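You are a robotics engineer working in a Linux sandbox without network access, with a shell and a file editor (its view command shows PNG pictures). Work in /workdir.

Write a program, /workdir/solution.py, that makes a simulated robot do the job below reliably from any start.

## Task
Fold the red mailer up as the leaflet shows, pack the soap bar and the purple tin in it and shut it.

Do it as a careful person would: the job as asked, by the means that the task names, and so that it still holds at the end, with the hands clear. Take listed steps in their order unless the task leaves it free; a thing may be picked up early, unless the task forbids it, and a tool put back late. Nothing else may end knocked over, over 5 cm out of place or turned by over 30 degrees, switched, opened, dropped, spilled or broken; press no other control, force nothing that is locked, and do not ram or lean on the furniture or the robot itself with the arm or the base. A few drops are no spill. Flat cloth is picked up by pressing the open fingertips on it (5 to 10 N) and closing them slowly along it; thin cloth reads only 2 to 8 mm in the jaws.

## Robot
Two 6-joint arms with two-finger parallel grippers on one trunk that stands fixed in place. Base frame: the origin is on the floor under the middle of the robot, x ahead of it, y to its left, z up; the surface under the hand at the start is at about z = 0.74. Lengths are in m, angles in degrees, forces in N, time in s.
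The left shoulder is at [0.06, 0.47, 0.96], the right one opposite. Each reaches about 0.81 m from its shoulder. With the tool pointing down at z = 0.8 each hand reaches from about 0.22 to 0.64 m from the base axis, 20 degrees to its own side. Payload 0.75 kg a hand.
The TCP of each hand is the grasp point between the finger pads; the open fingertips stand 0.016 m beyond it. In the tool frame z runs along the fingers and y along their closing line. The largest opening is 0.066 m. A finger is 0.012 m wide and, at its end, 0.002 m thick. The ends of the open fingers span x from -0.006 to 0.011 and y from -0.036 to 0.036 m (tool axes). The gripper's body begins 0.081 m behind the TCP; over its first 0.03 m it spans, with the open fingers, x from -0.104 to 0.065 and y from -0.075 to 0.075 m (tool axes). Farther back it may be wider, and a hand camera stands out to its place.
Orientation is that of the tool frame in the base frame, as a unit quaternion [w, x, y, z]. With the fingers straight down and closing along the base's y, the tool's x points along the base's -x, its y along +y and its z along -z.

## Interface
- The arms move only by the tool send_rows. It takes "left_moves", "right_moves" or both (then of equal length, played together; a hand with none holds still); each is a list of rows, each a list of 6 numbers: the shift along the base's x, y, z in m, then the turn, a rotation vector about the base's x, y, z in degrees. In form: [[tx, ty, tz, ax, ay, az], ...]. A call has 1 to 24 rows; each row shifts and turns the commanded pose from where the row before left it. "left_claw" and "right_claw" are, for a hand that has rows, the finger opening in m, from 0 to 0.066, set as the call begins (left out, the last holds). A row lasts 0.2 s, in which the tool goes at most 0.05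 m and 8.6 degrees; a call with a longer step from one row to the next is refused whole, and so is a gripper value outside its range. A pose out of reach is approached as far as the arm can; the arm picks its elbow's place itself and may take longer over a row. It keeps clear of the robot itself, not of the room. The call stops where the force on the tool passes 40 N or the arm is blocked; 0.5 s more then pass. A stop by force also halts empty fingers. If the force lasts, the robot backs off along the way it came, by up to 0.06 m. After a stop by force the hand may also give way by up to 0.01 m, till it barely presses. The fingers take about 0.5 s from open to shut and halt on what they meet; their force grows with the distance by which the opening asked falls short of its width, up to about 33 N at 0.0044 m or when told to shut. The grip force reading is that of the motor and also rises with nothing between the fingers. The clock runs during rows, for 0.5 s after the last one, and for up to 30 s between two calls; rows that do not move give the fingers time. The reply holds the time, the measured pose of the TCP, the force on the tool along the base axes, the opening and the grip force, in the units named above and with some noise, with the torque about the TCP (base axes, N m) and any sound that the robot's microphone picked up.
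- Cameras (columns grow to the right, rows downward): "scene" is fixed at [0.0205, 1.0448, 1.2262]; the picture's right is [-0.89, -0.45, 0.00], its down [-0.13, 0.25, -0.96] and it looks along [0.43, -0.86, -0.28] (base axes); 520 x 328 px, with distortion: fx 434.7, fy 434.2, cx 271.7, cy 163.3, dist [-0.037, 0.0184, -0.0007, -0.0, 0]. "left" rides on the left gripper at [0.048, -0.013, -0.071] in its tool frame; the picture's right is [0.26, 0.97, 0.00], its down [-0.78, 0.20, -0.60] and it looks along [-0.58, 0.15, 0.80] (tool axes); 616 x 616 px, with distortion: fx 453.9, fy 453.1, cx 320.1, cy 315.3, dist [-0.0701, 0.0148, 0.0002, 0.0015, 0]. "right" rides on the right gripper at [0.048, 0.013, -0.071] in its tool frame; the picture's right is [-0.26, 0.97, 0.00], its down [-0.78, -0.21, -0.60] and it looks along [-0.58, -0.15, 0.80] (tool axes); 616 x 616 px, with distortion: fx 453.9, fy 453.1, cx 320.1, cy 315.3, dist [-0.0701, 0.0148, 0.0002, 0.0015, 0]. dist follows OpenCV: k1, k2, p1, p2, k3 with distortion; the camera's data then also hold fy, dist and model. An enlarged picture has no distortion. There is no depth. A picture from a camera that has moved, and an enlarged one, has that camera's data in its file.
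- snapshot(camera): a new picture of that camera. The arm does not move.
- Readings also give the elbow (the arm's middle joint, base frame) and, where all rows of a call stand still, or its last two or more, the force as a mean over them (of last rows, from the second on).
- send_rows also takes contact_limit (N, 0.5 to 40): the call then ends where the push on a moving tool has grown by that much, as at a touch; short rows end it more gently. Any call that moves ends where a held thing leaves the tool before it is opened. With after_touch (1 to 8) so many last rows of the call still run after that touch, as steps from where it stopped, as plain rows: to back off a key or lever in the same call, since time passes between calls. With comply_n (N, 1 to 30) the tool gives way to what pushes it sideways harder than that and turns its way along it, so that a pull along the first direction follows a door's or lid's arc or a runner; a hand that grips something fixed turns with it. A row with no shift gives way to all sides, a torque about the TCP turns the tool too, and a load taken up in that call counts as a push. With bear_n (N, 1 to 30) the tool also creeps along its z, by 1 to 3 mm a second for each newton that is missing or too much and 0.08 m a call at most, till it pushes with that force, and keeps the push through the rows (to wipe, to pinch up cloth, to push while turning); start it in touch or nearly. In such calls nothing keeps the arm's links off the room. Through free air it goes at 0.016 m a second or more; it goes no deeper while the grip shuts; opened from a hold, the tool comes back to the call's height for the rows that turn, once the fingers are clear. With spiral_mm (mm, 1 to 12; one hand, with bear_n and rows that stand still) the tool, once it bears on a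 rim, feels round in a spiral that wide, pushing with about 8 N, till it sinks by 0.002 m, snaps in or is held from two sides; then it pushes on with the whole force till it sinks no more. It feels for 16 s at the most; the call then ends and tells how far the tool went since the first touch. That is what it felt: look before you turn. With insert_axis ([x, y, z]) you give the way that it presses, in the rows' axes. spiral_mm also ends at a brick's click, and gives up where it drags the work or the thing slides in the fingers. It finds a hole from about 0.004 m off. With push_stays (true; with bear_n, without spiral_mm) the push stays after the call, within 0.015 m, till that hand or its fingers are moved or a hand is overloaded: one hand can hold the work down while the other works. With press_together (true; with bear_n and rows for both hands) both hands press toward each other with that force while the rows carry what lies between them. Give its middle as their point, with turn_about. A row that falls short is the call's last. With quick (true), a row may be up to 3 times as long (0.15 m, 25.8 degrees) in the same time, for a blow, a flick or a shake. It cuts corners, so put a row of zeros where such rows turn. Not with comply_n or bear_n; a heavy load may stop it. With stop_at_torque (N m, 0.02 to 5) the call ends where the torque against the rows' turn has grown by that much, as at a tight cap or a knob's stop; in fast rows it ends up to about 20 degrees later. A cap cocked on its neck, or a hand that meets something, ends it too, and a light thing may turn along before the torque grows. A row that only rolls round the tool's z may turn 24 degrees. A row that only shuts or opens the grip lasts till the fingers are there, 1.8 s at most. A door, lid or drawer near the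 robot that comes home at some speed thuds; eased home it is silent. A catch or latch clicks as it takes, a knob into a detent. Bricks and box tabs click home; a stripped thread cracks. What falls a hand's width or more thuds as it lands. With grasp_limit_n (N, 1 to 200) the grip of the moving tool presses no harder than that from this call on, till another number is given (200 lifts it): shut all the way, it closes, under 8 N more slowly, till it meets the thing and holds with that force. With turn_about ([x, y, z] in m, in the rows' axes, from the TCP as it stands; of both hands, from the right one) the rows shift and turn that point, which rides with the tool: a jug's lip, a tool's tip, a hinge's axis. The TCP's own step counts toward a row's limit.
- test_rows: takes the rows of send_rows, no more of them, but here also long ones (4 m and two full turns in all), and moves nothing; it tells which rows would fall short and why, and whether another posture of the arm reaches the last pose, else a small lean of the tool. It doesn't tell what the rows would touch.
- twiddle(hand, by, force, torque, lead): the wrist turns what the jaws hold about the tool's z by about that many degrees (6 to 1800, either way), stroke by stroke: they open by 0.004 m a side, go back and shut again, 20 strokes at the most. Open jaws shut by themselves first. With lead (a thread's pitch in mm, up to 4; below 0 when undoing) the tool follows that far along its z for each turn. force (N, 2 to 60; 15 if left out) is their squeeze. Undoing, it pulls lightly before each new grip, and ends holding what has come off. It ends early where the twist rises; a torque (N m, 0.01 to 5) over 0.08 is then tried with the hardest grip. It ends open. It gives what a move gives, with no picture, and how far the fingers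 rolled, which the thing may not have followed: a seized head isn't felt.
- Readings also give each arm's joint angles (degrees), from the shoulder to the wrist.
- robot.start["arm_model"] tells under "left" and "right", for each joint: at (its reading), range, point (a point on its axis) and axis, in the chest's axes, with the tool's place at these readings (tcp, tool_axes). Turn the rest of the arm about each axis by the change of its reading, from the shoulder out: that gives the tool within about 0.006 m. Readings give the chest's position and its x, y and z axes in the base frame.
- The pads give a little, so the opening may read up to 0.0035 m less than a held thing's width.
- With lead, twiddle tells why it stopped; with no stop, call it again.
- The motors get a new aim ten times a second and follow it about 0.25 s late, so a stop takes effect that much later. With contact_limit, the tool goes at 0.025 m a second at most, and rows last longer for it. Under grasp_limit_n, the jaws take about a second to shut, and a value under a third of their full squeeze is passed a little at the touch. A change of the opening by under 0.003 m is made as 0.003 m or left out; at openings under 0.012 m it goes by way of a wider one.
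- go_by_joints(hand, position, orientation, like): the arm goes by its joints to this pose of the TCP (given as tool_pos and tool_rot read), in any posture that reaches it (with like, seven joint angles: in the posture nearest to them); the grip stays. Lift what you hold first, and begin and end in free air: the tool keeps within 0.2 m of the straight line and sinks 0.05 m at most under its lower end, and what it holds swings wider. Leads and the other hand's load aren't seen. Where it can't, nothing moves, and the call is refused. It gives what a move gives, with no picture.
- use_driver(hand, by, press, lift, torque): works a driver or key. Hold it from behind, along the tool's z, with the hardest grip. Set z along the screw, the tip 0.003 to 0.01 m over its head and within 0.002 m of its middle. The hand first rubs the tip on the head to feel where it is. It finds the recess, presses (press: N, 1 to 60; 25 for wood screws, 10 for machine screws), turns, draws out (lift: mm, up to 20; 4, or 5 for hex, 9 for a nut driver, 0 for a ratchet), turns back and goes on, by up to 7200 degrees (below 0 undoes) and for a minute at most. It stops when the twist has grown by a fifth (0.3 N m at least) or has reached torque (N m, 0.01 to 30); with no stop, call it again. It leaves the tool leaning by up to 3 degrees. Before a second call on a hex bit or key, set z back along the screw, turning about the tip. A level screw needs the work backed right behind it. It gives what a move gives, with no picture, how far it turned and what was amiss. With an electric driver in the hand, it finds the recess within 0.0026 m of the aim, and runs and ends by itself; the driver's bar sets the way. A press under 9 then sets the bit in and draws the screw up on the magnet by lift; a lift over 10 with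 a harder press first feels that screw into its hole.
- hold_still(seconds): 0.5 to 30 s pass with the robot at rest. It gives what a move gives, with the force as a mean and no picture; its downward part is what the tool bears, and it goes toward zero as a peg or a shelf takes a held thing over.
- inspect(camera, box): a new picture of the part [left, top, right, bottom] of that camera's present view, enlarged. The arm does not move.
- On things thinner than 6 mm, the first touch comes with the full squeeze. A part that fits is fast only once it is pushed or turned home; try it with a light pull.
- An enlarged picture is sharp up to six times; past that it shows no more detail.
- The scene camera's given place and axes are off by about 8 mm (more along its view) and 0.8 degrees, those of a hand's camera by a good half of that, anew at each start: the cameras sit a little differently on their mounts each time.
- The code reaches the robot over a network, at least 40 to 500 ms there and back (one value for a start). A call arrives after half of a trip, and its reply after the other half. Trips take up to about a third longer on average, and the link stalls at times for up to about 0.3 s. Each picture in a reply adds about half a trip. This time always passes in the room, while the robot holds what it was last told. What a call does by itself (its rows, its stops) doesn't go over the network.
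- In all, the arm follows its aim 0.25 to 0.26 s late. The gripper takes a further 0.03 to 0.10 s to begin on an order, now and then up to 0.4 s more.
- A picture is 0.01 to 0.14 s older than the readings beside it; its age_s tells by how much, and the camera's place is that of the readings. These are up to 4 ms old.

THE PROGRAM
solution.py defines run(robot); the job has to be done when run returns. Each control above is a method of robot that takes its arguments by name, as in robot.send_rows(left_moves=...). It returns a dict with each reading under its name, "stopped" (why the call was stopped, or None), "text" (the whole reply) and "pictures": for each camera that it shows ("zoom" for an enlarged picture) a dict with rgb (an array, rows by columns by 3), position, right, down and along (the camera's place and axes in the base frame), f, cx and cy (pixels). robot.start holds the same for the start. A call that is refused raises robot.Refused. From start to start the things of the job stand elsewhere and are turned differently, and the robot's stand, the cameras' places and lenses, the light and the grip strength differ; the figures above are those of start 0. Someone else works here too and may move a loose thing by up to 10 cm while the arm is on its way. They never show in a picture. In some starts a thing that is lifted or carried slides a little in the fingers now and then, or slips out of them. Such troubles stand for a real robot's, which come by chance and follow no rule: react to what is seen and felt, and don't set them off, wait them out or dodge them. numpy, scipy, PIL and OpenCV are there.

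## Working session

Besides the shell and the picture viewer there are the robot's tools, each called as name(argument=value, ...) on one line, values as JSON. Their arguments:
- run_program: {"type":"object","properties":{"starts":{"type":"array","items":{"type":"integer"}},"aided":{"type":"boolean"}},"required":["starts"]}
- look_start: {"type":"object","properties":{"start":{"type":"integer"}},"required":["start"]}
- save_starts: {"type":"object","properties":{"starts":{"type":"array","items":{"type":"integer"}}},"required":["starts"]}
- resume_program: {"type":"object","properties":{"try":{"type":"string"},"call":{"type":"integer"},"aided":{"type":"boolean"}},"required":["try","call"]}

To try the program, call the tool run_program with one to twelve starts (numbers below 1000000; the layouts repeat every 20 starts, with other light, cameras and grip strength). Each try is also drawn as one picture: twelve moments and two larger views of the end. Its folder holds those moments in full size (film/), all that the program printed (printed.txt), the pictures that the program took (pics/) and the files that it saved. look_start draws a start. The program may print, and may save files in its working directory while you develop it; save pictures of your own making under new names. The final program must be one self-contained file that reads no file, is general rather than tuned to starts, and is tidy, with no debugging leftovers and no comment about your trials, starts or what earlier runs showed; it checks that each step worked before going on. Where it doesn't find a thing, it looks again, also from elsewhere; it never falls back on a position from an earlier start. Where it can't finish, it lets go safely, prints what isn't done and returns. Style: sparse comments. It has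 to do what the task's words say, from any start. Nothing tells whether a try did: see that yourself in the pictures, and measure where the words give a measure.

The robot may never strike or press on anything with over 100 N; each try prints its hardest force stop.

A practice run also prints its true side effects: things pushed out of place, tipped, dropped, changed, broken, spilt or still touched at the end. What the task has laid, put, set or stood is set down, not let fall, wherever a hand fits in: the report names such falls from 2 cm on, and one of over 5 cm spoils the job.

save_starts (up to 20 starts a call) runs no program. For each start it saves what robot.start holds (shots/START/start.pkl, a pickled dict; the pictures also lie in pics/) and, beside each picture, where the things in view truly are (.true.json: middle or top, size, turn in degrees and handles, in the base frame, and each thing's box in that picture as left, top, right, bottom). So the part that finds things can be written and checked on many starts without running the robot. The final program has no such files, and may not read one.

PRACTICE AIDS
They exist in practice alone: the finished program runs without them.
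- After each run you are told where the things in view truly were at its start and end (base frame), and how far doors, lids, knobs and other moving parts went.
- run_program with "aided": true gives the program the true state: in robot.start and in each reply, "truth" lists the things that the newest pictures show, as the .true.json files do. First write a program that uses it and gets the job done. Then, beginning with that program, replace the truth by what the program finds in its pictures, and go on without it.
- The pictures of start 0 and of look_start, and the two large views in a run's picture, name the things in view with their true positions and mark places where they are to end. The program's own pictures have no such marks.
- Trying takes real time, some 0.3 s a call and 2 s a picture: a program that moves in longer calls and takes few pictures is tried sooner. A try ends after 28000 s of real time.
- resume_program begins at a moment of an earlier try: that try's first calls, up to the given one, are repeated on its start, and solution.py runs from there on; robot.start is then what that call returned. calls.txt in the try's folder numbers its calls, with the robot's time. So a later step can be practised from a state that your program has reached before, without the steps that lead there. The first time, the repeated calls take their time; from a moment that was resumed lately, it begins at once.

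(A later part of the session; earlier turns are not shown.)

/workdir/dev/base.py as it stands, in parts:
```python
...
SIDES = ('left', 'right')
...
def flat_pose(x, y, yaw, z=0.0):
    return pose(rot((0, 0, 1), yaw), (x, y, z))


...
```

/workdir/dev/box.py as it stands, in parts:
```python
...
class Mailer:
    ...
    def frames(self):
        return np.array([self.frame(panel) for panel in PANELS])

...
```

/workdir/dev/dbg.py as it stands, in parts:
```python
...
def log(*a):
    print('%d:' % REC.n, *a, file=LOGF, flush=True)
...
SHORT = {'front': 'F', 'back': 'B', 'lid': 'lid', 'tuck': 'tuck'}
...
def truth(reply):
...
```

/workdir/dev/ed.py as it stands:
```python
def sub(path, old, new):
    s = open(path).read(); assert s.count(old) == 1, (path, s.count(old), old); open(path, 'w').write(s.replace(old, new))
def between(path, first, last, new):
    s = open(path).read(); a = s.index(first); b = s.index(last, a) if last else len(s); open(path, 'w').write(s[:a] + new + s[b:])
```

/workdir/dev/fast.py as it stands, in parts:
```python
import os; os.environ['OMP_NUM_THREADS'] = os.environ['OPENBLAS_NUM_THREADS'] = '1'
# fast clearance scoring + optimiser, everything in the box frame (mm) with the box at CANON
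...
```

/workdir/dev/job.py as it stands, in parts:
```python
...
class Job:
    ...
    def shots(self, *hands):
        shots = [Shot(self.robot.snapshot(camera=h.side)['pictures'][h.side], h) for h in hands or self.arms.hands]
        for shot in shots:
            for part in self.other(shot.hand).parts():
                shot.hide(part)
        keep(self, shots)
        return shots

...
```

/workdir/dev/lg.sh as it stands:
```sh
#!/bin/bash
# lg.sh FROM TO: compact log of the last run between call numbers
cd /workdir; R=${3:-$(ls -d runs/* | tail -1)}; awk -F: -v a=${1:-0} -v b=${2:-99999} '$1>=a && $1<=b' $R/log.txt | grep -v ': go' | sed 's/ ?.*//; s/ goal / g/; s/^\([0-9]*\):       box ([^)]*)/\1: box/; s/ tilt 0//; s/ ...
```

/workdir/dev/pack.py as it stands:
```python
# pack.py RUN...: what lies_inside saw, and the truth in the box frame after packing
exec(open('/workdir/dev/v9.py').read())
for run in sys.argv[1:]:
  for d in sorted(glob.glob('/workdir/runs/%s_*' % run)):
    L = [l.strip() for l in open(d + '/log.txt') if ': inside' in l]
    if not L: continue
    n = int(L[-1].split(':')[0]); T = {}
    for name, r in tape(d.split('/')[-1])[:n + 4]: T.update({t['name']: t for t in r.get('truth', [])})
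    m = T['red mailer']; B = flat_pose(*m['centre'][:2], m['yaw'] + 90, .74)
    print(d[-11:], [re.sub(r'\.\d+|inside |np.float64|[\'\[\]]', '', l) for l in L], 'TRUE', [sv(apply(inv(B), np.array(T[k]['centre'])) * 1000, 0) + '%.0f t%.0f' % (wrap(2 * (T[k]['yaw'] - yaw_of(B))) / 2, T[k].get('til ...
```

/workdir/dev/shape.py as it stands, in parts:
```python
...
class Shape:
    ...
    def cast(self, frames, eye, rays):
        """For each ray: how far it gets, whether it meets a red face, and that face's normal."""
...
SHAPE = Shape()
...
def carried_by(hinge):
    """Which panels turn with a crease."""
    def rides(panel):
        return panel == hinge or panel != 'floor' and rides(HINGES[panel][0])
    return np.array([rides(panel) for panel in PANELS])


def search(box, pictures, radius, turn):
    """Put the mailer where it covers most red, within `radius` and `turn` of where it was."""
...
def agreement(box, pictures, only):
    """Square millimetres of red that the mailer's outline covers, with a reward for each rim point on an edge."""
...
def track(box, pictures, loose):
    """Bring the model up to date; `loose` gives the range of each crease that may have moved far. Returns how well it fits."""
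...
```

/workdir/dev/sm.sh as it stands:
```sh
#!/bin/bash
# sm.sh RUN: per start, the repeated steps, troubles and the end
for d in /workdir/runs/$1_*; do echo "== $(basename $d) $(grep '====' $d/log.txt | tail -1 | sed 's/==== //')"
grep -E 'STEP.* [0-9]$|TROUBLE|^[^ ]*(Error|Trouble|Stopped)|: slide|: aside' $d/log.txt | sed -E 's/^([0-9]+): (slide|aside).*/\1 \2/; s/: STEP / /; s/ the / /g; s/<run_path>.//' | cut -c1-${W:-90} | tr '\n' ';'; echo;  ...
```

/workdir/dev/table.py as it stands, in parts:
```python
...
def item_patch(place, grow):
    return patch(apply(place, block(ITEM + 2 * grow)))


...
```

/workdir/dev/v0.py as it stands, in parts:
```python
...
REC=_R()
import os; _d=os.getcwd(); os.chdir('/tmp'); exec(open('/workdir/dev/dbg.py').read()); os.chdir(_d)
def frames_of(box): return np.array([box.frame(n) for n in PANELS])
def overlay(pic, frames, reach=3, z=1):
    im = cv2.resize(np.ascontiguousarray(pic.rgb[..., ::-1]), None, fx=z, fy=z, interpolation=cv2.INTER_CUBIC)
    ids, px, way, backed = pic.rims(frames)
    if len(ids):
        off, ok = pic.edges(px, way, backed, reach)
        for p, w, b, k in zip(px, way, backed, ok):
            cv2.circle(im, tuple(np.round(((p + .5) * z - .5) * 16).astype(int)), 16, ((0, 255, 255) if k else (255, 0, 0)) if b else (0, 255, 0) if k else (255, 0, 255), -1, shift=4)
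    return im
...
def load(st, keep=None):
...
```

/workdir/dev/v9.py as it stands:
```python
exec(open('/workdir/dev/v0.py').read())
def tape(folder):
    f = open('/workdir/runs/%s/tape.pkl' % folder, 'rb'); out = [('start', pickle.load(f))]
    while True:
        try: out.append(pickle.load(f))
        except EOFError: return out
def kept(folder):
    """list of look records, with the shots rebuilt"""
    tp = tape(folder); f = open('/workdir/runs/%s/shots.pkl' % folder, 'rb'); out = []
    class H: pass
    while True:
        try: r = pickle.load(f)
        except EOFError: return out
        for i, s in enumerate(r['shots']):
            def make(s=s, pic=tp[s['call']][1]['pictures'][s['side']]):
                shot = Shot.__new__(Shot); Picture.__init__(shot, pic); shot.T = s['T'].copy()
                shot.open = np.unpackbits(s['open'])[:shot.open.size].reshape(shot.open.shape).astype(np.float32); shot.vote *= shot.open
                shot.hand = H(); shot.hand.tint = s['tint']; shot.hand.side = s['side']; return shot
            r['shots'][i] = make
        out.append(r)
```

```bash
cd /workdir
W=110 dev/sm.sh 056
```

```text
== 056_start1 691: ck 26 shut the lid t=1152 cpu=31

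== 056_start11 832: ck 26 shut the lid t=1368 cpu=39
57 aside;71 slide;167 raise right wing 1;765 shut lid 1;799 shut lid 2;
== 056_start14 815: ck 26 shut the lid t=1316 cpu=42
52 aside;81 aside;95 slide;112 slide;185 fold front wall 1;387 fold left front ear 1;
== 056_start16 927: ck 26 shut the lid t=1635 cpu=44
54 aside;82 aside;88: TROUBLE purple tin slipped out of fingers;111 aside;130 slide;171 raise front wall 1;893 shut lid 1;
== 056_start18 793: ck 26 shut the lid t=1432 cpu=45
55 aside;60: TROUBLE soap bar slipped out of fingers;79 aside;100 aside;111 slide;126 slide;142 slide;157 slide;
== 056_start19 774: ck 26 shut the lid t=1524 cpu=37
50 aside;61 slide;437: TROUBLE stopped in row 5 (right hand): force on tool passed its limit at 40 N (the readings are from afte;445 raise right flap 1;739 shut lid 1;
== 056_start20 772: ck 26 shut the lid t=1288 cpu=36
53 aside;66 slide;313 fold left front ear 1;329 fold left front ear 2;
== 056_start22 721: ck 26 shut the lid t=1169 cpu=36
49 aside;60 slide;78 slide;95 slide;
== 056_start23 754: ck 26 shut the lid t=1281 cpu=37
49 aside;75 aside;90 slide;
== 056_start28 847: ck 26 shut the lid t=1396 cpu=40
50 aside;79 aside;95 slide;112 slide;129 slide;147 slide;192 raise front wall 1;477 raise left flap 1;
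== 056_start35 581: ck 18 pack the soap bar t=912 cpu=32
50 aside;69 aside;84 slide;100 slide;117 slide;158 raise front wall 1;596: TROUBLE purple tin is out of reach;600 pack purple tin 1;602: TROUBLE purple tin is out of reach;608 pack purple tin 2;610: TROUBLE purple tin is out of reach;616 pack purple tin 3;618: TROUBLE purple tin is out of reach;624 pack purple tin 4;626: TROUBLE purple tin is out of reach;632 pack purple tin 5;634: TROUBLE purple tin is out of reach;Trouble: could not pack purple tin;
== 056_start6 837: ck 26 shut the lid t=1496 cpu=40
55 aside;84 aside;99 slide;496: TROUBLE stopped in row 5 (right hand): force on tool passed its limit at 40 N (the readings are from afte;504 raise right flap 1;803 shut lid 1;
```

```bash
cd /workdir; for s in 1 20 11; do echo "== $s"; a=$(grep 'STEP shut' runs/056_start$s/log.txt | head -1| cut -d: -f1); W=150 dev/lg.sh $((a-1)) $((a+36)) runs/056_start$s | grep -v -E ': at (15|32)|glance'; done; python3 dev/pack.py 056 | cut -c1-150
```

```text
== 1
648: LOOK 0.83 (0.369 0.012) -8.9 err (-1 1) -0.7 tuck=83
648: ==== ck 25 fold the tuck flap t=1075 cpu=29
648: STEP shut the lid 
653: LOOK 0.85 (0.369 0.014) -9.1 err (-1 -0) -0.7 lid=-2 tuck=84/82
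660: behind | l (-66 44 40) e(2 -0 -1) F(-1 2 2) w0.0 | r (38 9 143) e(0 1 2) F(5 6 0) w65.5 box (-1 -0) -0.5 
663: at 42 r (-1.9 8.4 120.8) e(-4 0 5) F(4 3 1) w66 box (-4 -2) -1.4 lid=40 
666: astride r (-24.0 8.7 123.9) e(2 1 3) F(-2 -5 2) w52 box (-8 -5) -5.2 
667: guide 47 r (-24.0 8.8 117.9) e(2 1 4) F(4 5 0) w48 box (-9 -6) -5.8 tuck=89 
668: guide 48 r (-24.6 9.9 112.6) e(-1 2 4) F(3 7 -0) w41 box (-9 -6) -6.1 lid=42 tuck=104 
669: guide 50 r (-24.3 9.5 105.5) e(-2 2 3) F(2 5 2) w36 box (-8 -6) -6.4 lid=46 tuck=117 
670: guide 62 r (-32.9 7.4 82.0) e(-3 -1 -4) F(-1 1 4) w37 box (-5 -9) -5.8 lid=65 tuck=114 
671: guide 73 r (-34.3 6.9 68.4) e(0 -1 -1) F(-1 -1 8) w36 box (-3 -9) -5.7 lid=75 tuck=113 
672: upright r (-18.4 7.6 69.1) e(4 -0 -2) F(-1 -2 3) w36 box (-2 -8) -5.8 lid=83 tuck=96 
673: shut r (-19.3 6.0 59.0) e(4 -2 -3) F(2 -1 12) w36 box (-2 -10) -5.7 F=89 lid=91 tuck=88 
674: shut r (-18.4 6.9 59.1) e(5 -1 4) F(-1 -7 27) w36 box (-2 -9) -5.8 
675: box (-2 -8) -5.8 
677: off | l (-65 44 38) e(3 0 -3) F(-1 0 1) w0.0 | r (-41 -9 135) e(1 -1 3) F(2 3 -1) w36.1 box (-3 -9) -5.8 
680: later | l (-88 124 102) e(-0 0 1) F(2 -2 -2) w0.0 box (-3 -9) -5.8 
683: LOOK 0.85 (0.366 0.006) -14.5 err (-1 -1) -0.4 lid=84/91 tuck=88
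== 20
725: LOOK 0.79 (0.367 -0.003) -8.4 err (-1 1) -0.4 tuck=82
725: ==== ck 25 fold the tuck flap t=1205 cpu=34
725: STEP shut the lid 
730: LOOK 0.82 (0.367 -0.001) -8.6 err (-1 -0) -0.2 lid=-2 tuck=82
740: behind | l (-72 46 38) e(-4 2 -3) F(0 -0 2) w0.0 | r (38 8 142) e(1 0 1) F(1 1 -1) w65.4 box (-1 0) -0.4 
743: at 42 r (0.7 9.2 124.3) e(-1 1 8) F(2 2 2) w66 box (-10 -1) -1.5 F=90 lid=33 
746: astride r (-23.0 9.0 123.9) e(3 1 3) F(-3 -5 2) w53 box (-13 -3) -4.2 lid=35 
747: guide 47 r (-25.1 9.9 120.1) e(1 2 7) F(3 5 1) w48 box (-14 -3) -4.4 tuck=97 
748: guide 48 r (-24.9 10.2 113.2) e(-1 2 5) F(3 5 2) w42 box (-14 -3) -4.7 lid=38 tuck=112 
749: guide 50 r (-22.8 9.2 106.8) e(-1 1 4) F(-0 4 3) w36 box (-13 -4) -4.9 lid=41 tuck=126 
750: guide 62 r (-31.8 9.6 83.3) e(-2 2 -3) F(-2 2 4) w37 box (-13 -4) -5.2 lid=60 tuck=129 
751: guide 73 r (-33.4 4.1 64.1) e(1 -4 -5) F(-0 1 3) w37 box (-8 -8) -4.1 lid=76 tuck=127 
752: upright r (-19.7 9.3 74.9) e(2 1 3) F(-3 -4 7) w40 box (-7 -4) -4.1 lid=77 tuck=101 
753: shut r (-20.7 6.8 59.2) e(3 -1 -3) F(1 1 10) w37 box (-6 -7) -4.4 F=89 lid=91 tuck=89 
754: shut r (-20.2 7.0 59.1) e(3 -1 4) F(-2 -7 25) w36 box (-6 -7) -4.4 
755: box (-6 -6) -4.4 
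757: off | l (-73 47 35) e(-5 3 -6) F(-0 2 0) w0.0 | r (-42 -9 135) e(0 -0 2) F(2 4 -0) w36.9 box (-7 -7) -4.3 
760: later | l (-90 123 101) e(-2 -1 0) F(2 -2 -3) w0.0 box (-7 -7) -4.4 
== 11
723: LOOK 0.81 (0.361 -0.003) -8.0 err (1 0) -0.2 tuck=82
723: ==== ck 25 fold the tuck flap t=1166 cpu=34
723: STEP shut the lid 
728: LOOK 0.86 (0.363 -0.001) -8.2 err (-1 -1) -0.0 lid=-3 tuck=83/81
733: behind | l (-67 43 41) e(1 -1 0) F(-0 1 1) w0.0 | r (37 7 141) e(-1 -1 0) F(1 0 1) w65.6 box (-1 -1) 0.1 
736: at 42 r (0.8 8.0 123.3) e(-1 -0 7) F(4 4 2) w66 box (-7 -2) -1.1 lid=33 
739: astride r (-23.5 8.2 122.8) e(2 0 2) F(-3 -5 1) w52 box (-10 -5) -3.6 lid=36 
740: guide 47 r (-24.4 10.1 117.8) e(1 2 4) F(3 4 1) w48 box (-10 -5) -4.1 tuck=95 
741: guide 48 r (-24.8 10.7 111.8) e(-1 3 4) F(2 5 2) w42 box (-10 -5) -4.4 lid=39 tuck=110 
742: guide 50 r (-23.0 9.4 106.1) e(-1 1 4) F(1 4 2) w36 box (-9 -6) -4.6 lid=42 tuck=124 
743: guide 62 r (-32.7 8.6 81.3) e(-3 1 -5) F(-1 3 5) w35 box (-8 -6) -4.5 lid=62 tuck=126 lW=91 
744: guide 73 r (-33.6 4.4 65.8) e(1 -4 -4) F(0 1 3) w35 box (-4 -9) -3.9 lid=75 tuck=123 
745: upright r (-20.4 9.1 72.8) e(2 1 1) F(-2 -3 4) w36 box (-3 -6) -3.4 lid=78 tuck=100 
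746: shut r (-22.6 5.5 57.3) e(1 -2 -5) F(-1 -1 13) w38 box (-3 -7) -3.2 F=89 lid=92 tuck=88 
747: shut r (-22.0 6.9 57.3) e(2 -1 2) F(-3 -8 21) w38 box (-2 -6) -3.3 
748: box (-2 -6) -3.4 
750: off | l (-67 44 40) e(1 0 -1) F(-0 -0 0) w0.0 | r (-42 -6 134) e(0 2 1) F(3 4 -1) w37.8 box (-2 -6) -3.4 
753: later | l (-87 124 102) e(1 -0 1) F(2 -2 -2) w0.0 box (-2 -6) -3.4 
756: LOOK 0.94 (0.361 -0.006) -11.8 err (-2 -2) 0.5 lid=84/91 tuck=88
/056_start1 ['476: soap bar ((6 28), (179))', '524: purple tin ((6 -27), (-178))'] TRUE ['(9 31 12)-1 t0', '(12 -31 12)0 t0']
056_start11 ['555: soap bar ((2 28), (178))', '594: purple tin ((2 -31), (-177))'] TRUE ['(3 31 12)-1 t0', '(5 -31 12)0 t0']
056_start14 ['622: soap bar ((3 28), (0))', '653: purple tin ((1 -27), (-0))'] TRUE ['(2 30 12)0 t0', '(3 -28 12)-1 t0']
056_start16 ['680: soap bar ((-1 28), (179))', '714: purple tin ((5 -27), (-178))'] TRUE ['(-0 29 12)-1 t0', '(8 -29 12)0 t0']
056_start18 ['602: soap bar ((4 28), (179))', '631: purple tin ((3 -26), (179))'] TRUE ['(6 29 12)0 t0', '(7 -28 12)0 t0']
056_start19 ['544: soap bar ((0 27), (179))', '572: purple tin ((4 -26), (-179))'] TRUE ['(2 29 12)0 t0', '(7 -28 12)0 t0']
056_start20 ['566: soap bar ((3 26), (-178))', '597: purple tin ((3 -29), (-179))'] TRUE ['(4 29 12)0 t0', '(7 -30 12)-1 t0']
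056_start22 ['544: soap bar ((3 29), (0))', '568: purple tin ((2 -24), (0))'] TRUE ['(3 30 12)0 t0', '(4 -27 12)0 t0']
056_start23 ['553: soap bar ((1 28), (179))', '583: purple tin ((3 -30), (-178))'] TRUE ['(2 30 12)0 t0', '(7 -32 12)0 t0']
056_start28 ['646: soap bar ((5 28), (179))', '681: purple tin ((6 -28), (-177))'] TRUE ['(5 30 12)0 t0', '(8 -30 12)0 t0']
056_start35 ['578: soap bar ((2 27), (179))', '602: soap bar ((2 27), (-179))', '610: soap bar ((2 27), (-179))', '618: soap bar ((2 27), (-179))', '6
/056_start6 ['609: soap bar ((6 27), (178))', '639: purple tin ((2 -27), (179))'] TRUE ['(8 30 12)-1 t0', '(7 -27 12)-1 t0']
```

```bash
cd /workdir; for s in 1 20 23 11 16 19 6 14 18 22 28; do echo "== $s $(grep -E 'LOOK' runs/056_start$s/log.txt | grep -E 'lid=(7|8|9)' | sed -E 's/: LOOK//; s/\(0[^)]*\)//; s/err.*lid/lid/' | tr '\n' ';')"; done; W=150 dev/lg.sh 683 700 runs/056_start1; W=150 dev/lg.sh 756 800 runs/056_start11 | cut -c1-110; grep -E 'at 125|fold the tuck' -A1 runs/056_start{1,20,14}/log.txt | cut -c10-130 | grep -v STEP
```

```text
== 1 683 0.85  -14.5 lid=84/91 tuck=88;691 0.92  -8.7 lid=86/90;
== 20 763 0.85  -12.9 lid=84/91 tuck=88;
== 23 745 0.83  -13.0 lid=85/91 tuck=87/88;
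== 11 756 0.94  -11.8 lid=84/91 tuck=88;765 0.94  -7.8 lid=82/91;770 0.98  -5.2 lid=84/91 tuck=90/88;799 0.97  -5.3 lid=84/91 tuck=90/89;801 0.97  -5.3 lid=84/91 tuck=90/89;832 0.96  -5.5 lid=84/91 tuck=80/88;
== 16 885 0.93  -11.2 lid=83/91 tuck=65/88;893 0.99  -8.0 lid=82/91 tuck=65/88;898 0.95  -6.6 lid=84/91 tuck=71/88;927 0.90  -6.6 lid=84/91 tuck=94/88;
== 19 731 0.92  -11.6 lid=84/91 tuck=88;739 0.95  -8.2 lid=83/91;744 0.97  -6.6 lid=90 tuck=94/88;774 0.97  -6.4 lid=84/91 tuck=90/88;
== 6 795 0.94  -13.1 lid=83/91 tuck=88;803 0.94  -8.5 lid=82/91;808 0.90  -6.5 lid=93/91 tuck=98/88;837 0.86  -7.1 lid=90 tuck=86/88;
== 14 815 0.94  -11.0 lid=89/91 tuck=86/88;
== 18 793 0.89  -20.2 lid=88/91 tuck=85/88;
== 22 721 0.85  -11.8 lid=88/91 tuck=87;
== 28 847 0.93  -13.4 lid=89/92 tuck=87/88;
683: LOOK 0.85 (0.366 0.006) -14.5 err (-1 -1) -0.4 lid=84/91 tuck=88
685: glance 0.82 (0.366 0.007) -14.6 err (-1 -1) -0.4 
688: clamp | l (-20 80 58) e(7 -5 14) F(-3 3 19) w8.7 box (8 -4) -1.8 lO=90 lT=83 
689: glance 0.82 (0.374 0.005) -16.2 err (-0 -4) -0.1 
691: LOOK 0.92 (0.370 0.012) -8.7 err (-2 -3) 0.0 lid=86/90
691: ==== ck 26 shut the lid t=1152 cpu=31
691: end | l (-32 80 57) e(7 -4 13) F(5 -5 8) w8.7 box (-2 -3) 0.0 lid=90 tuck=89 
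756: LOOK 0.94 (0.361 -0.006) -11.8 err (-2 -2) 0.5 lid=84/91 tuck=88
758: glance 0.94 (0.361 -0.004) -11.9 err (-1 -3) 0.3 
761: clamp | l (-20 80 57) e(7 -5 13) F(-1 -1 23) w8.4 box (8 -6) -0.3 lT=81 
762: glance 0.91 (0.369 -0.008) -12.6 err (0 -4) 0.4 
765: LOOK 0.94 (0.366 0.001) -7.8 err (-1 -3) 0.3 lid=82/91
765: STEP shut the lid 1
770: LOOK 0.98 (0.359 -0.003) -5.2 err (-1 -1) -0.1 lid=84/91 tuck=90/88
776: behind | l (-67 44 41) e(1 -0 0) F(2 -3 -2) w0.0 | r (-57 8 74) e(-1 0 -1) F(1 0 2) w65.9 box (-1 -1) -0.
777: at 15 r (30.3 9.0 135.8) e(1 1 -1) F(-3 -4 0) w66 box (-1 -1) 0.4 
778: at 32 r (10.2 9.0 125.3) e(2 1 1) F(2 6 -0) w66 box (-1 -1) 0.4 
779: at 42 r (-1.1 8.8 114.3) e(0 1 0) F(2 3 -1) w66 box (-1 -1) 0.4 
782: astride r (-27.9 8.1 117.8) e(1 0 -1) F(-4 -4 0) w52 box (-1 -1) 0.4 
783: guide 47 r (-27.6 9.4 112.4) e(1 1 1) F(3 5 -0) w48 box (-1 -1) 0.4 
784: guide 48 r (-25.9 8.4 107.0) e(1 0 1) F(2 4 -1) w42 box (-1 -1) 0.4 
785: guide 50 r (-24.6 9.1 101.0) e(0 1 1) F(3 4 -1) w37 box (-1 -1) 0.4 
786: guide 62 r (-33.0 7.5 79.4) e(-1 -1 -4) F(0 1 1) w37 box (-1 -1) -0.1 
787: guide 73 r (-36.2 7.9 68.7) e(0 -0 2) F(-1 -1 4) w37 
788: upright r (-25.0 5.7 66.0) e(-1 -2 -3) F(-2 -4 0) w37 box (-1 -1) -0.1 
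789: shut r (-25.3 5.5 57.1) e(-0 -2 -3) F(-1 -3 12) w37 
790: shut r (-24.3 7.1 57.1) e(1 -1 4) F(-2 -8 23) w36 box (0 2) -0.1 
791: box (0 2) -0.1 
793: off | l (-67 43 46) e(1 -1 5) F(0 -1 -1) w0.0 | r (-42 -6 132) e(2 3 1) F(2 4 -1) w37.0 box (0 2) -0.0 
796: later | l (-88 124 103) e(-0 -0 2) F(2 -1 -2) w0.0 box (0 2) -0.0 
799: LOOK 0.97 (0.361 0.000) -5.3 err (-1 -1) 0.1 lid=84/91 tuck=90/89
799: STEP shut the lid 2
start1/log.txt-636: go | l (71 24 196) e(0 0 0) F(0 -1 1) w38.1   

start1/log.txt:640: at 125 l (45.0 21.9 141.9) e(-1 -2 0) F(0 -1 6) w34 box (-1 0) -0.7 lid=1 tuck=134  
start1/log.txt-641:     box (-1 0) -0.7 tuck=138

start1/log.txt:648: ==== ck 25 fold the tuck flap t=1075 cpu=29

start20/log.txt-713: go | l (70 24 196) e(-1 -0 1) F(1 -1 0) w37.8   

start20/log.txt:717: at 125 l (43.9 22.2 140.8) e(-3 -2 -1) F(-1 -0 5) w33 box (-0 0) -0.3 lid=1 tuck=134  
start20/log.txt-718:     box (-0 0) -0.3 tuck=137

start20/log.txt:725: ==== ck 25 fold the tuck flap t=1205 cpu=34

start14/log.txt-768: go | l (69 24 193) e(-1 0 -2) F(-2 1 -0) w37.8   

start14/log.txt:774: at 125 l (45.7 21.9 142.8) e(-1 -2 1) F(-1 0 4) w33 box (0 2) 0.4 tuck=131  
start14/log.txt-775:     box (1 2) 0.2 tuck=135

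start14/log.txt:782: ==== ck 25 fold the tuck flap t=1251 cpu=41
```

```bash
cd /workdir; W=170 dev/lg.sh 581 602 runs/056_start35 | cut -c1-150; cat > /tmp/a.py <<'E'
exec(open('/workdir/dev/v9.py').read())
import glob
f='056_start35'; K=kept(f); r=[r for r in K if 586<r['n']<600]
ims=[s().rgb for x in r for s in x['shots'] if s().hand.side=='right'][:3]
ck=pickle.load(open('/workdir/runs/%s/ck581.pkl'%f,'rb')); t=ck[3]['table']
m=np.dstack([(t['room']<0)*255,(t['inland']>0)*120,item_patch(flat_pose(.662,-.341,30),0)*255]).astype(np.uint8)
m=cv2.resize(np.ascontiguousarray(m.transpose(1,0,2)[::-1,::-1]),None,fx=3,fy=3,interpolation=0)
top=np.hstack([cv2.resize(i,(260,260)) for i in ims]); top=np.pad(top,((0,0),(0,780-top.shape[1]),(0,0)))
cv2.imwrite('/tmp/a.png',np.vstack([top,m])[...,::-1])
E
python3 /tmp/a.py
```

```text
581: LOOK 0.80 (0.370 0.004) -7.5 err (-1 -2) -0.2 
581: ==== ck 18 pack the soap bar t=912 cpu=32
581: STEP pack the purple tin 
581: grasp 4 (np.float64(0.4681610849104313), 0.0, <<run_path>.Hand object at 0x7f629b775a90>, 1, 17, 0)
585: item purple tin was (0.600 -0.298 0.740) 30 seen (0.598 -0.300 0.740) 31 true (0.598 -0.302 0.740) 30
587: item purple tin was (0.598 -0.300 0.740) 31 seen none true (0.664 -0.338 0.740) 30
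596: grasp 0 []
596: grasp 0 []
596: TROUBLE the purple tin is out of reach
600: LOOK 0.79 (0.371 0.004) -7.5 err (-1 -2) -0.2 
600: STEP pack the purple tin 1
602: inside soap bar ('(2.5 27.3)', np.float64(-179.7107327801149))
602: grasp 0 []
602: grasp 0 []
602: TROUBLE the purple tin is out of reach
```

View /tmp/a.png

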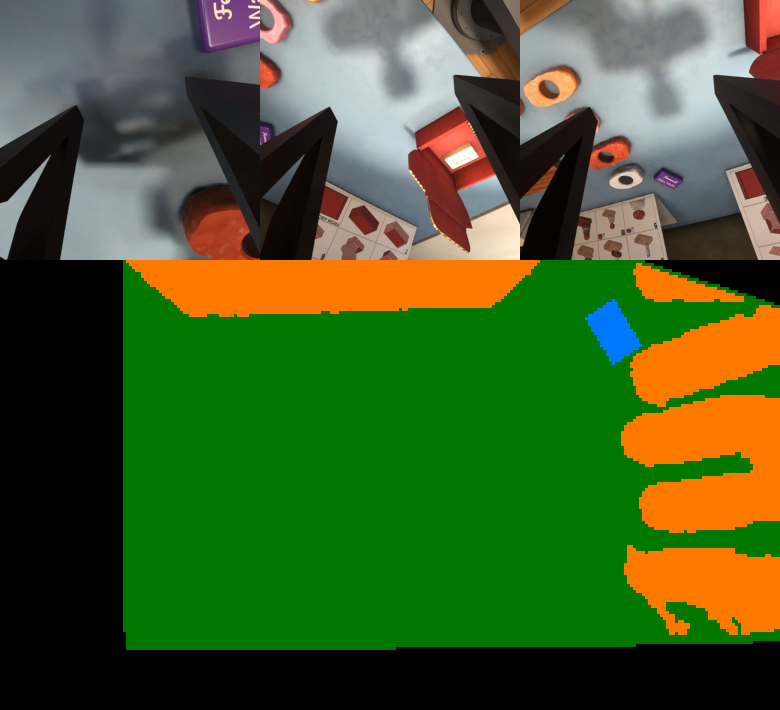

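```bash
cd /workdir; grep -h -A1 -E ': down r \(\S+ -2[01]' runs/056_*/log.txt | grep -v '^--' | sed -E 's/box.*//; s/ \(the read.*//; s/^[0-9]+: //' | paste - - | cut -c1-130; echo; for x in "11 167" "14 185" "14 387" "16 171" "20 313" "20 329" "28 192" "28 477" "35 158"; do set -- $x; echo "== $x"; W=125 dev/lg.sh $(($2-11)) $2 runs/056_start$1 | grep -E ': (in|at|hard|LOOK|box|down)' | tail -5; done
```

```text
down r (-10.0 -208.6 0.9) e(-0 -0 1) F(-1 -2 15) w66 	in r (-10.1 -205.1 0.9) e(-0 -4 2) F(-3 -18 20) w66 
down r (-110.5 -20.8 3.6) e(-1 0 -1) F(-2 -4 0) w66 	under r (-100.6 -21.2 4.3) e(5 -0 -0) F(-0 -5 1) w66 
down r (-10.7 -210.1 0.5) e(-1 -2 1) F(-2 -2 18) w66 	in r (-10.9 -202.3 0.4) e(-1 -1 1) F(-2 -13 13) w66 
down r (-110.3 -21.3 4.0) e(-0 -0 -0) F(-0 0 1) w66 	under r (-100.6 -19.7 5.8) e(5 1 2) F(-1 -5 1) w66 
down r (-10.8 -209.3 0.1) e(-1 -1 0) F(1 -3 17) w66 	in r (-9.3 -205.8 0.3) e(1 -4 1) F(-1 -18 17) w66 
down r (-11.2 -211.2 0.5) e(-1 -3 1) F(-0 -2 23) w66 	in r (-9.6 -203.2 0.7) e(0 -2 2) F(-3 -14 12) w66 
down r (-109.9 -20.1 3.7) e(0 1 -1) F(1 1 1) w66 	under r (-99.4 -20.6 4.4) e(7 0 0) F(-1 -5 1) w66 
down r (-10.0 -207.9 0.6) e(0 1 1) F(1 2 19) w66 	in r (-9.9 -206.5 0.7) e(0 -5 2) F(-2 -18 17) w66 
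down r (-110.6 -21.1 4.2) e(-1 -0 -0) F(0 2 1) w66 	under r (-101.6 -19.8 5.3) e(4 1 1) F(-1 -5 2) w66 
down r (-10.7 -210.2 1.2) e(-1 -2 1) F(-2 -4 22) w66 	TROUBLE stopped in row 5 (right hand): the force on the tool passed its limi
down r (-8.2 -208.9 1.3) e(2 -0 1) F(-1 -2 20) w66 	in r (-8.6 -207.5 1.6) e(1 -6 3) F(-4 -21 19) w66 
down r (-10.8 -209.6 1.4) e(-1 -1 1) F(-0 -1 20) w66 	in r (-11.1 -206.3 1.6) e(-1 -5 3) F(-2 -18 18) w66 
down r (-11.2 -210.9 0.7) e(-1 -2 1) F(-2 -1 16) w66 	in r (-10.6 -208.2 0.4) e(-1 -7 1) F(-7 -23 22) w66 
down r (-110.8 -21.7 3.3) e(-1 -1 -1) F(1 3 -2) w66 	under r (-99.5 -20.0 6.7) e(7 1 2) F(0 0 -1) w66 
down r (-11.0 -211.9 0.6) e(-1 -3 1) F(-3 -4 19) w66 	in r (-10.7 -207.4 0.7) e(-1 -6 2) F(-6 -22 22) w66 
down r (-110.1 -20.8 5.4) e(-0 0 1) F(0 1 -2) w66 	under r (-100.5 -19.4 8.3) e(6 1 4) F(-0 -3 -1) w66 
down r (-10.2 -212.1 -0.0) e(-0 -4 0) F(-2 -3 25) w66 	in r (-9.8 -205.4 -0.2) e(0 -4 1) F(-5 -20 14) w66 
down r (-110.3 -21.6 3.8) e(-0 -1 -0) F(1 -1 -3) w66 	under r (-101.0 -19.6 6.9) e(5 1 3) F(-0 -1 -2) w66 
down r (-10.3 -210.4 0.8) e(-0 -2 1) F(-1 -4 26) w66 	in r (-10.3 -202.3 1.1) e(-0 -1 2) F(-3 -15 15) w66 
down r (-110.6 -21.2 3.9) e(-1 -0 -0) F(-1 -4 0) w66 	under r (-101.0 -20.5 4.9) e(5 0 1) F(-2 -4 1) w66 
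down r (-10.2 -210.0 0.9) e(-0 -1 1) F(-1 -3 21) w66 	TROUBLE stopped in row 5 (right hand): the force on the tool passed its limi
down r (-9.5 -209.4 0.8) e(1 -1 1) F(-2 -5 24) w66 	in r (-9.7 -209.2 0.8) e(0 -8 2) F(-5 -27 27) w66 

== 11 167
156: at 20 r (163.7 -118.4 11.8) e(2 -1 -4) F(2 -8 -2) w66 box (2 -1) 1.2 rW=13 
157: at 35 r (152.0 -101.6 21.2) e(-10 11 -5) F(-5 -4 0) w66 box (2 -1) 1.2 rW=4 
158: at 52 r (152.1 -95.5 28.2) e(-10 8 -7) F(-6 -5 1) w66 box (2 -1) 1.2 
159: box (2 -1) 1.2 
167: LOOK 0.73 (0.374 0.001) -3.6 err (1 -0) 0.4 rW=4
== 14 185
174: hard 6 r (-16.7 -21.1 27.4) e(3 1 2) F(-3 -1 4) w66 box (8 -4) 4.9 
185: LOOK 0.71 (0.384 -0.018) -0.3 err (1 0) 0.4 F=81 lFe=-1 rFe=-1
== 14 387
379: at 120 l (-28.7 70.4 37.1) e(1 -0 1) F(-2 3 2) w0 box (4 -1) -0.5 F=77 lFe=124 
380: at 140 l (-35.2 57.8 34.5) e(1 -1 1) F(-1 3 2) w0 box (4 -1) -0.6 F=74 lFe=148 
381: at 152 l (-40.1 52.0 32.6) e(1 -2 1) F(1 2 2) w0 box (4 -1) -0.6 lFe=160 
382: box (4 -1) -0.6 lFe=164
387: LOOK 0.82 (0.379 -0.018) -0.5 err (3 -0) 0.2 F=75 lFe=79/97
== 16 171
163: at 16 r (-104.6 28.3 10.8) e(-0 2 -5) F(-13 -0 -3) w66 box (2 -0) -0.1 F=9 
164: at 28 r (-100.6 25.9 21.1) e(-0 -0 -5) F(-14 -4 -3) w66 box (4 -1) 0.5 F=20 
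165: at 42 r (-63.8 19.6 38.5) e(29 -6 2) F(1 -1 -2) w66 box (4 -1) 0.5 F=12 
166: box (4 -1) 0.5 
171: LOOK 0.75 (0.364 -0.005) -5.4 err (-0 -0) -0.0 F=14/12
== 20 313
305: at 120 l (-28.9 69.2 36.8) e(1 -1 1) F(-3 2 1) w0 box (1 -0) -0.0 F=76 lFe=124 
306: at 140 l (-36.2 58.4 34.2) e(-0 -1 1) F(-2 3 2) w0 box (1 -0) -0.0 F=74 lFe=145 
307: at 152 l (-42.5 53.4 31.5) e(-1 -0 0) F(2 1 1) w0 box (1 -0) -0.0 lFe=159 
308: box (1 -0) -0.0 lFe=163
313: LOOK 0.80 (0.374 0.001) -6.8 err (0 -1) -0.1 F=73 lFe=68/96
== 20 329
320: at 95 l (-25.2 85.6 35.5) e(1 -1 1) F(-3 2 1) w0 
321: at 120 l (-30.3 71.1 37.4) e(-1 1 1) F(-3 3 1) w0 lFe=120 
322: at 140 l (-36.9 59.3 34.8) e(-1 0 1) F(-1 2 2) w0 lFe=144 
323: at 152 l (-43.6 54.4 31.3) e(-2 1 -0) F(2 -0 2) w0 lFe=159 
329: LOOK 0.80 (0.374 0.001) -6.8 err (0 -1) 0.2 F=73 lFe=70/97
== 28 192
184: at 16 r (-104.0 24.2 7.1) e(0 -2 -6) F(-13 -1 -4) w66 box (1 -0) 0.1 F=9 
185: at 28 r (-99.6 23.1 20.4) e(1 -3 -3) F(-13 -3 -2) w66 box (2 -1) 0.7 F=23 
186: at 42 r (-68.3 16.9 34.7) e(25 -9 1) F(-0 -2 -2) w66 box (2 -1) 0.7 F=12 
187: box (2 -1) 0.7 
192: LOOK 0.67 (0.375 -0.004) -5.3 err (0 -0) 0.1 F=14
== 28 477
469: at 20 l (-10.2 203.3 18.2) e(-0 6 0) F(-3 14 0) w66 box (0 2) -0.1 lT=8 lI=9 
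470: at 36 l (-12.5 182.4 35.6) e(-3 -8 5) F(-0 0 -2) w66 box (0 2) -0.1 lT=-0 lI=-0 
471: at 52 l (-12.7 180.0 38.5) e(-3 -1 -2) F(0 1 -1) w66 box (0 2) -0.1 
472: box (0 2) -0.1 
477: LOOK 0.75 (0.376 -0.007) -3.6 err (-0 -1) -0.0 lI=1/-0
== 35 158
150: at 16 r (-107.2 25.8 11.9) e(-3 -0 -4) F(-14 -2 -5) w66 box (1 -1) 0.2 F=11 
151: at 28 r (-101.4 24.3 26.8) e(-1 -2 1) F(-14 -4 0) w66 box (2 -1) 0.7 F=27 
152: at 42 r (-66.7 19.0 39.5) e(26 -7 3) F(-1 -1 -2) w66 box (2 -1) 0.7 F=11 
153: box (2 -1) 0.7 
158: LOOK 0.64 (0.367 -0.000) -7.0 err (0 -0) -0.2 F=13/11
```

```bash
cd /workdir; grep -h -E 'LOOK.*[FB]e=' runs/05[56]_*/log.txt | grep -oE ' [lr][FB]e=[5-9][0-9](/[0-9]+)?| [lr][FB]e=1[0-9][0-9](/[0-9]+)?' | sort | tr -d '\n' | sed 's/ \([lr][FB]e=\)/ \1/g' | python3 -c "
import sys,re,collections
d=collections.defaultdict(list)
for t in sys.stdin.read().split(): d[t[:3]].append(t[4:])
for k in d: print(k,' '.join(d[k]))"; cat > /tmp/a.py <<'E'
exec(open('/workdir/dev/v9.py').read())
f='056_start20'; r=[r for r in kept(f) if r['n']==313][0]
box=Mailer(r['place']); box.angle.update(r['angle']); shots=[s() for s in r['shots']]
print([s.hand.side for s in shots], r['loose'], {k:round(v) for k,v in r['angle'].items() if v})
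track(box,shots,r['loose']); only=carried_by('left front ear')[SHAPE.panel]
for a in range(50,111,6):
    box.angle['left front ear']=a; print(a,round(agreement(box,shots,only)),end='; ')
box.angle['left front ear']=96
import inspect
cv2.imwrite('/tmp/a.png',np.hstack([shots[0].rgb[60:400,100:560],overlay(box,shots[0])[60:400,100:560]])[...,::-1])
E
grep -n -A8 'def overlay' dev/v0.py; python3 /tmp/a.py
```

```text
lBe 87/89 87/89 87/89 87/89 88 88/90 88/90 88/90 89 89/91 89/91 89/91 89/91 90 90/92 90/92 90/92 91 91 91/93 91/93 92/93
lFe 100/97 100/97 100/98 101/98 102/99 102/99 68/96 70/97 75/93 79/97 80/97 81/97 81/97 81/97 82/97 93 94 94 96/93 97 97/95 97/95 98 98 98 98 98/97 99 99 99/90 99/98
rBe 88 89 90 90 90 90 90 90 90 90 91 91 91 91 91 91 91 91 91 91/92 92 92 93/88 95/91 96/92 96/92 96/92
rFe 91/93 92 93 93 93 93 93/94 93/96 94 94 94 94 94 94 94 95 95 95 95/91 95/93 96/89 96/89 96/90 96/90 96/90 96/90 96/90 96/90 97/89 97/89 98 98 98
8:def overlay(pic, frames, reach=3, z=1):
9-    im = cv2.resize(np.ascontiguousarray(pic.rgb[..., ::-1]), None, fx=z, fy=z, interpolation=cv2.INTER_CUBIC)
10-    ids, px, way, backed = pic.rims(frames)
11-    if len(ids):
12-        off, ok = pic.edges(px, way, backed, reach)
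13-        for p, w, b, k in zip(px, way, backed, ok):
14-            cv2.circle(im, tuple(np.round(((p + .5) * z - .5) * 16).astype(int)), 16, ((0, 255, 255) if k else (255, 0, 0)) if b else (0, 255, 0) if k else (255, 0, 255), -1, shift=4)
15-    return im
16-def fingers(width, margin):
['left'] {'front': (56, 100), 'left front ear': (-60, 110)} {'front': 72, 'back': 70, 'left front ear': 90, 'left back ear': 90, 'right front ear': 95, 'right back ear': 94, 'right wing': 25}
50 66053; 56 66040; 62 66088; 68 66191; 74 66176; 80 65912; 86 65890; 92 65936; 98 66108; 104 66037; 110 65880; Traceback (most recent call last):
  File "/tmp/a.py", line 10, in <module>
    cv2.imwrite('/tmp/a.png',np.hstack([shots[0].rgb[60:400,100:560],overlay(box,shots[0])[60:400,100:560]])[...,::-1])
                                                                     ~~~~~~~^^^^^^^^^^^^^^
  File "<string>", line 9, in overlay
AttributeError: 'Mailer' object has no attribute 'rgb'
```

```bash
cd /workdir; sed -i '$d' /tmp/a.py; cat >> /tmp/a.py <<'E'
ims=[shots[0].rgb[...,::-1]]
for a in (96,68):
    box.angle['left front ear']=a; ims.append(overlay(shots[0],box.frames()))
cv2.imwrite('/tmp/a.png',np.hstack([i[30:330,180:520] for i in ims]))
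E
python3 /tmp/a.py >/dev/null
```

```text
(no output)
```

View /tmp/a.png

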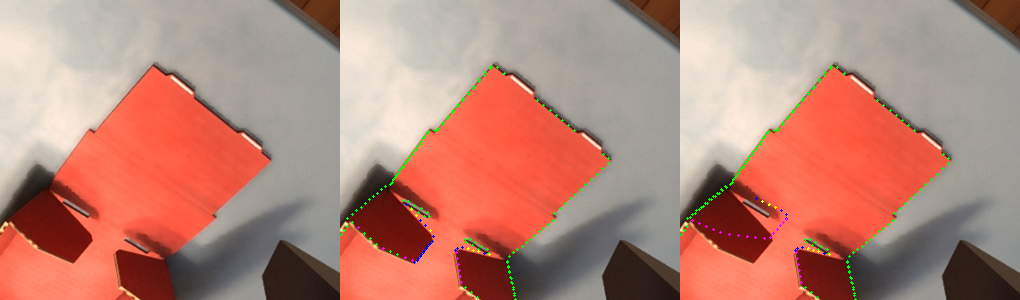

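```bash
cd /workdir; head -7 dev/v0.py; cat > dev/reg.py <<'E'
# reg.py RUN...: redo each LOOK of these runs; errors of the loose creases
import os; os.environ['OMP_NUM_THREADS']=os.environ['OPENBLAS_NUM_THREADS']='1'
exec(open('/workdir/dev/v9.py').read())
import glob,sys,collections
from multiprocessing import Pool
cv2.setNumThreads(1)
os.chdir('/tmp'); exec(open('/workdir/dev/dbg.py').read())
def one(f):
    out=[]; L=open('/workdir/runs/%s/log.txt'%f).read(); ns={int(n) for n in re.findall(r'(\d+): LOOK',L)}; gl={int(n) for n in re.findall(r'(\d+): (?:glance|item|inside)',L)}
    K=kept(f)
    for p,r in zip(K,K[1:]):
        if r['n'] not in ns or not r['loose']: continue
        if os.environ.get('ONLY') and not re.search(os.environ['ONLY'],r['stage']): continue
        shots=[s() for x in ([p] if p['n'] not in ns|gl and r['n']-p['n']<6 else [])+[r] for s in x['shots']]
        box=Mailer(r['place']); box.angle.update(r['angle']); a=r['angle']
        for s in SIDES:
            if a[s+' top']==81: box.locked|={s+' '+k for k in ('outer','top','inner','front ear','back ear')}
        share=track(box,shots,r['loose']); A=truth(dict(truth=r['truth']))[1]
        out+=[(r['stage'],k,box.angle[k],A.get(k,0),'%s:%d'%(f[1:3]+'/'+f[9:],r['n']),share) for k in r['loose'] if k not in box.locked]
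    return out
res=sum(Pool(os.cpu_count()).map(one,sorted(d.split('/')[-1] for run in sys.argv[1:] for d in glob.glob('/workdir/runs/%s_*'%run)),1),[])
D=collections.defaultdict(list)
for st,k,e,t,w,sh in res: D[st,k].append((e-t,t,w,sh))
for (st,k),v in D.items():
    e=np.array([x[0] for x in v]); bad=sorted((x for x in v if abs(x[0])>5),key=lambda x:-abs(x[0]))
    if os.environ.get('ALL') or bad: print('%-22s %-4s n%d bias %.1f sd %.1f sh %.2f bad %d'%(st.replace('the ',''),SHORT[k],len(e),e.mean(),e.std(),min(x[3] for x in v),len(bad)),' '.join('%.0f/%.0f'%(x[0]+x[1],x[1])+('@'+x[2] if i==0 else '') for i,x in enumerate(bad[:5])))
E
nproc; time python3 dev/reg.py 055 056
```

```text
import sys, pickle, time, glob
sys.path.insert(0,'/workdir/dev'); from mont import mont
for f in 'base cam hand box shape eyes table'.split(): exec(open('/workdir/dev/%s.py' % f).read())
class _R: n=0
REC=_R()
import os; _d=os.getcwd(); os.chdir('/tmp'); exec(open('/workdir/dev/dbg.py').read()); os.chdir(_d)
def frames_of(box): return np.array([box.frame(n) for n in PANELS])
2
fold left front ear    lFe  n26 bias -3.0 sd 9.5 sh 0.79 bad 5 68/96@56/20:313 70/97 79/97 75/93 80/97
stand back wall        B    n22 bias 15.0 sd 3.3 sh 0.72 bad 21 87/69@56/6:394 87/69 87/70 88/70 87/70
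raise left flap        lI   n23 bias 2.4 sd 1.7 sh 0.71 bad 1 22/15@56/16:463
stand left wall        lO   n22 bias 0.8 sd 2.3 sh 0.68 bad 1 60/50@55/1:331
stand left wall        lI   n22 bias 1.8 sd 5.3 sh 0.68 bad 4 5/23@55/1:331 30/19 33/25 23/16
stand right wall       rO   n22 bias 0.8 sd 4.0 sh 0.67 bad 2 68/50@55/18:530 57/50
stand right wall       rI   n22 bias 1.3 sd 6.1 sh 0.67 bad 4 6/30@55/18:530 31/23 26/19 27/22
lock right wall        rO   n30 bias 2.5 sd 18.3 sh 0.72 bad 25 52/89@55/18:560 53/89 53/89 53/89 54/88
fold right wing        rW   n32 bias -20.6 sd 21.4 sh 0.61 bad 19 41/95@55/5:729 47/95 47/95 48/95 49/95
fold left wing         lW   n14 bias 1.7 sd 2.1 sh 0.58 bad 1 99/93@55/13:711
shut lid               lid  n38 bias -3.7 sd 2.9 sh 0.74 bad 14 83/91@56/6:795 83/91 84/91 84/91 84/91
shut lid               tuck n38 bias -0.5 sd 5.5 sh 0.74 bad 7 65/88@56/16:885 71/88 98/88 80/88 94/88
real	1m27.412s
user	2m42.103s
sys	0m2.834s
```

```bash
cd /workdir; cp dev/shape.py /tmp/shape056.py; cat > /tmp/e.py <<'E'
exec(open('/workdir/dev/ed.py').read())
S='/workdir/dev/shape.py'
between(S, "        depth, red, facing = S.cast(frames, eye, np.vstack([ray - nudge", "        ids, p, px = ids[keep]", '''        depth, red, facing = (a.reshape(3, len(ids), *a.shape[1:]) for a in S.cast(frames, eye, np.vstack([ray + k * nudge for k in (-1, 1, 3)])))
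        step = ((facing[0] * facing).sum(2) < 0.8) & (depth * far > far + 0.006)
        backed = (red[1] | red[2] & step[2]) & ~S.slot[ids]
        keep = red[0] & (np.abs(depth[0] - 1) * far < 0.008) & (step[1] | ~red[1] | S.slot[ids])
''')
between(S, "        drop[backed] = np.abs", "        good &= self.sample", '''        drop[backed] = np.abs(drop[backed])
        good[backed] |= (red[:, :-12] & red[:, 12:] & (rise > 0.12) & (drop > 0.45 * np.abs(f[:, 12:] - inner)))[backed]
''')
E
python3 /tmp/e.py; python3 dev/reg.py 055 056 | grep -v -E 'stand back|lock right'
```

```text
fold right front ear   F    n22 bias 0.1 sd 2.5 sh 0.71 bad 1 64/71@56/1:220
fold left front ear    lFe  n26 bias 1.0 sd 4.2 sh 0.80 bad 3 79/97@56/14:387 104/97 102/96
raise left flap        lI   n23 bias 2.4 sd 1.7 sh 0.74 bad 1 22/15@56/16:463
stand left wall        lO   n22 bias 0.9 sd 2.3 sh 0.71 bad 1 60/50@55/1:331
stand left wall        lI   n22 bias 1.8 sd 5.3 sh 0.71 bad 4 5/23@55/1:331 30/19 33/25 23/16
stand right wall       rO   n22 bias 0.9 sd 4.3 sh 0.67 bad 3 68/50@56/20:510 57/50 57/50
stand right wall       rI   n22 bias 3.2 sd 7.7 sh 0.67 bad 8 44/20@56/20:510 15/30 11/27 26/13 34/23
fold right wing        rW   n32 bias -1.9 sd 3.2 sh 0.68 bad 5 87/95@55/5:744 87/94 87/93 89/95 88/94
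fold left wing         lW   n14 bias 1.9 sd 2.8 sh 0.61 bad 3 99/92@56/20:710 98/91 96/90
shut lid               lid  n38 bias -4.1 sd 2.9 sh 0.76 bad 16 82/91@56/6:837 83/91 83/91 84/91 84/91
shut lid               tuck n38 bias -0.8 sd 7.2 sh 0.76 bad 7 50/88@56/16:885 74/88 98/88 80/88 94/88
lock left wall         lO   n1 bias 5.0 sd 0.0 sh 0.82 bad 1 95/90@55/5:454
```

```bash
cd /workdir; cat > /tmp/a.py <<'E'
exec(open('/workdir/dev/v9.py').read())
f='056_start6'; r=[r for r in kept(f) if r['n']==795][0]
box=Mailer(r['place']); box.angle.update(r['angle']); shots=[s() for s in r['shots']]
box.locked={s+' '+k for s in SIDES for k in ('outer','top','inner','front ear','back ear')}
print({k:round(v) for k,v in r['angle'].items() if v})
track(box,shots,r['loose']); print({k:round(v) for k,v in box.angle.items() if v}); only=carried_by('lid')[SHAPE.panel]
ims=[np.vstack([s.rgb[...,::-1][c] for s,c in zip(shots,[np.s_[170:400,60:400]]*2)])]
for a in (91,83):
    box.angle['lid']=a; box.angle['tuck']=88; ims.append(np.vstack([overlay(s,box.frames())[170:400,60:400] for s in shots]))
for a in range(60,97,3):
    box.angle['lid']=a; print(a,round(agreement(box,shots,only)),end='; ')
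cv2.imwrite('/tmp/a.png',np.hstack(ims))
E
python3 /tmp/a.py
```

```text
{'front': 90, 'back': 91, 'lid': 91, 'tuck': 88, 'left front ear': 90, 'left back ear': 90, 'left outer': 90, 'left top': 81, 'left inner': 98, 'left wing': 92, 'right front ear': 90, 'right back ear': 90, 'right outer': 90, 'right top': 81, 'right inner': 98, 'right wing': 95}
{'front': 88, 'back': 92, 'lid': 83, 'tuck': 88, 'left front ear': 90, 'left back ear': 90, 'left outer': 90, 'left top': 81, 'left inner': 98, 'left wing': 92, 'right front ear': 90, 'right back ear': 90, 'right outer': 90, 'right top': 81, 'right inner': 98, 'right wing': 95}
60 35356; 63 35990; 66 36613; 69 37343; 72 37854; 75 38510; 78 39066; 81 39732; 84 39418; 87 38869; 90 39962; 93 39468; 96 38526; 
```

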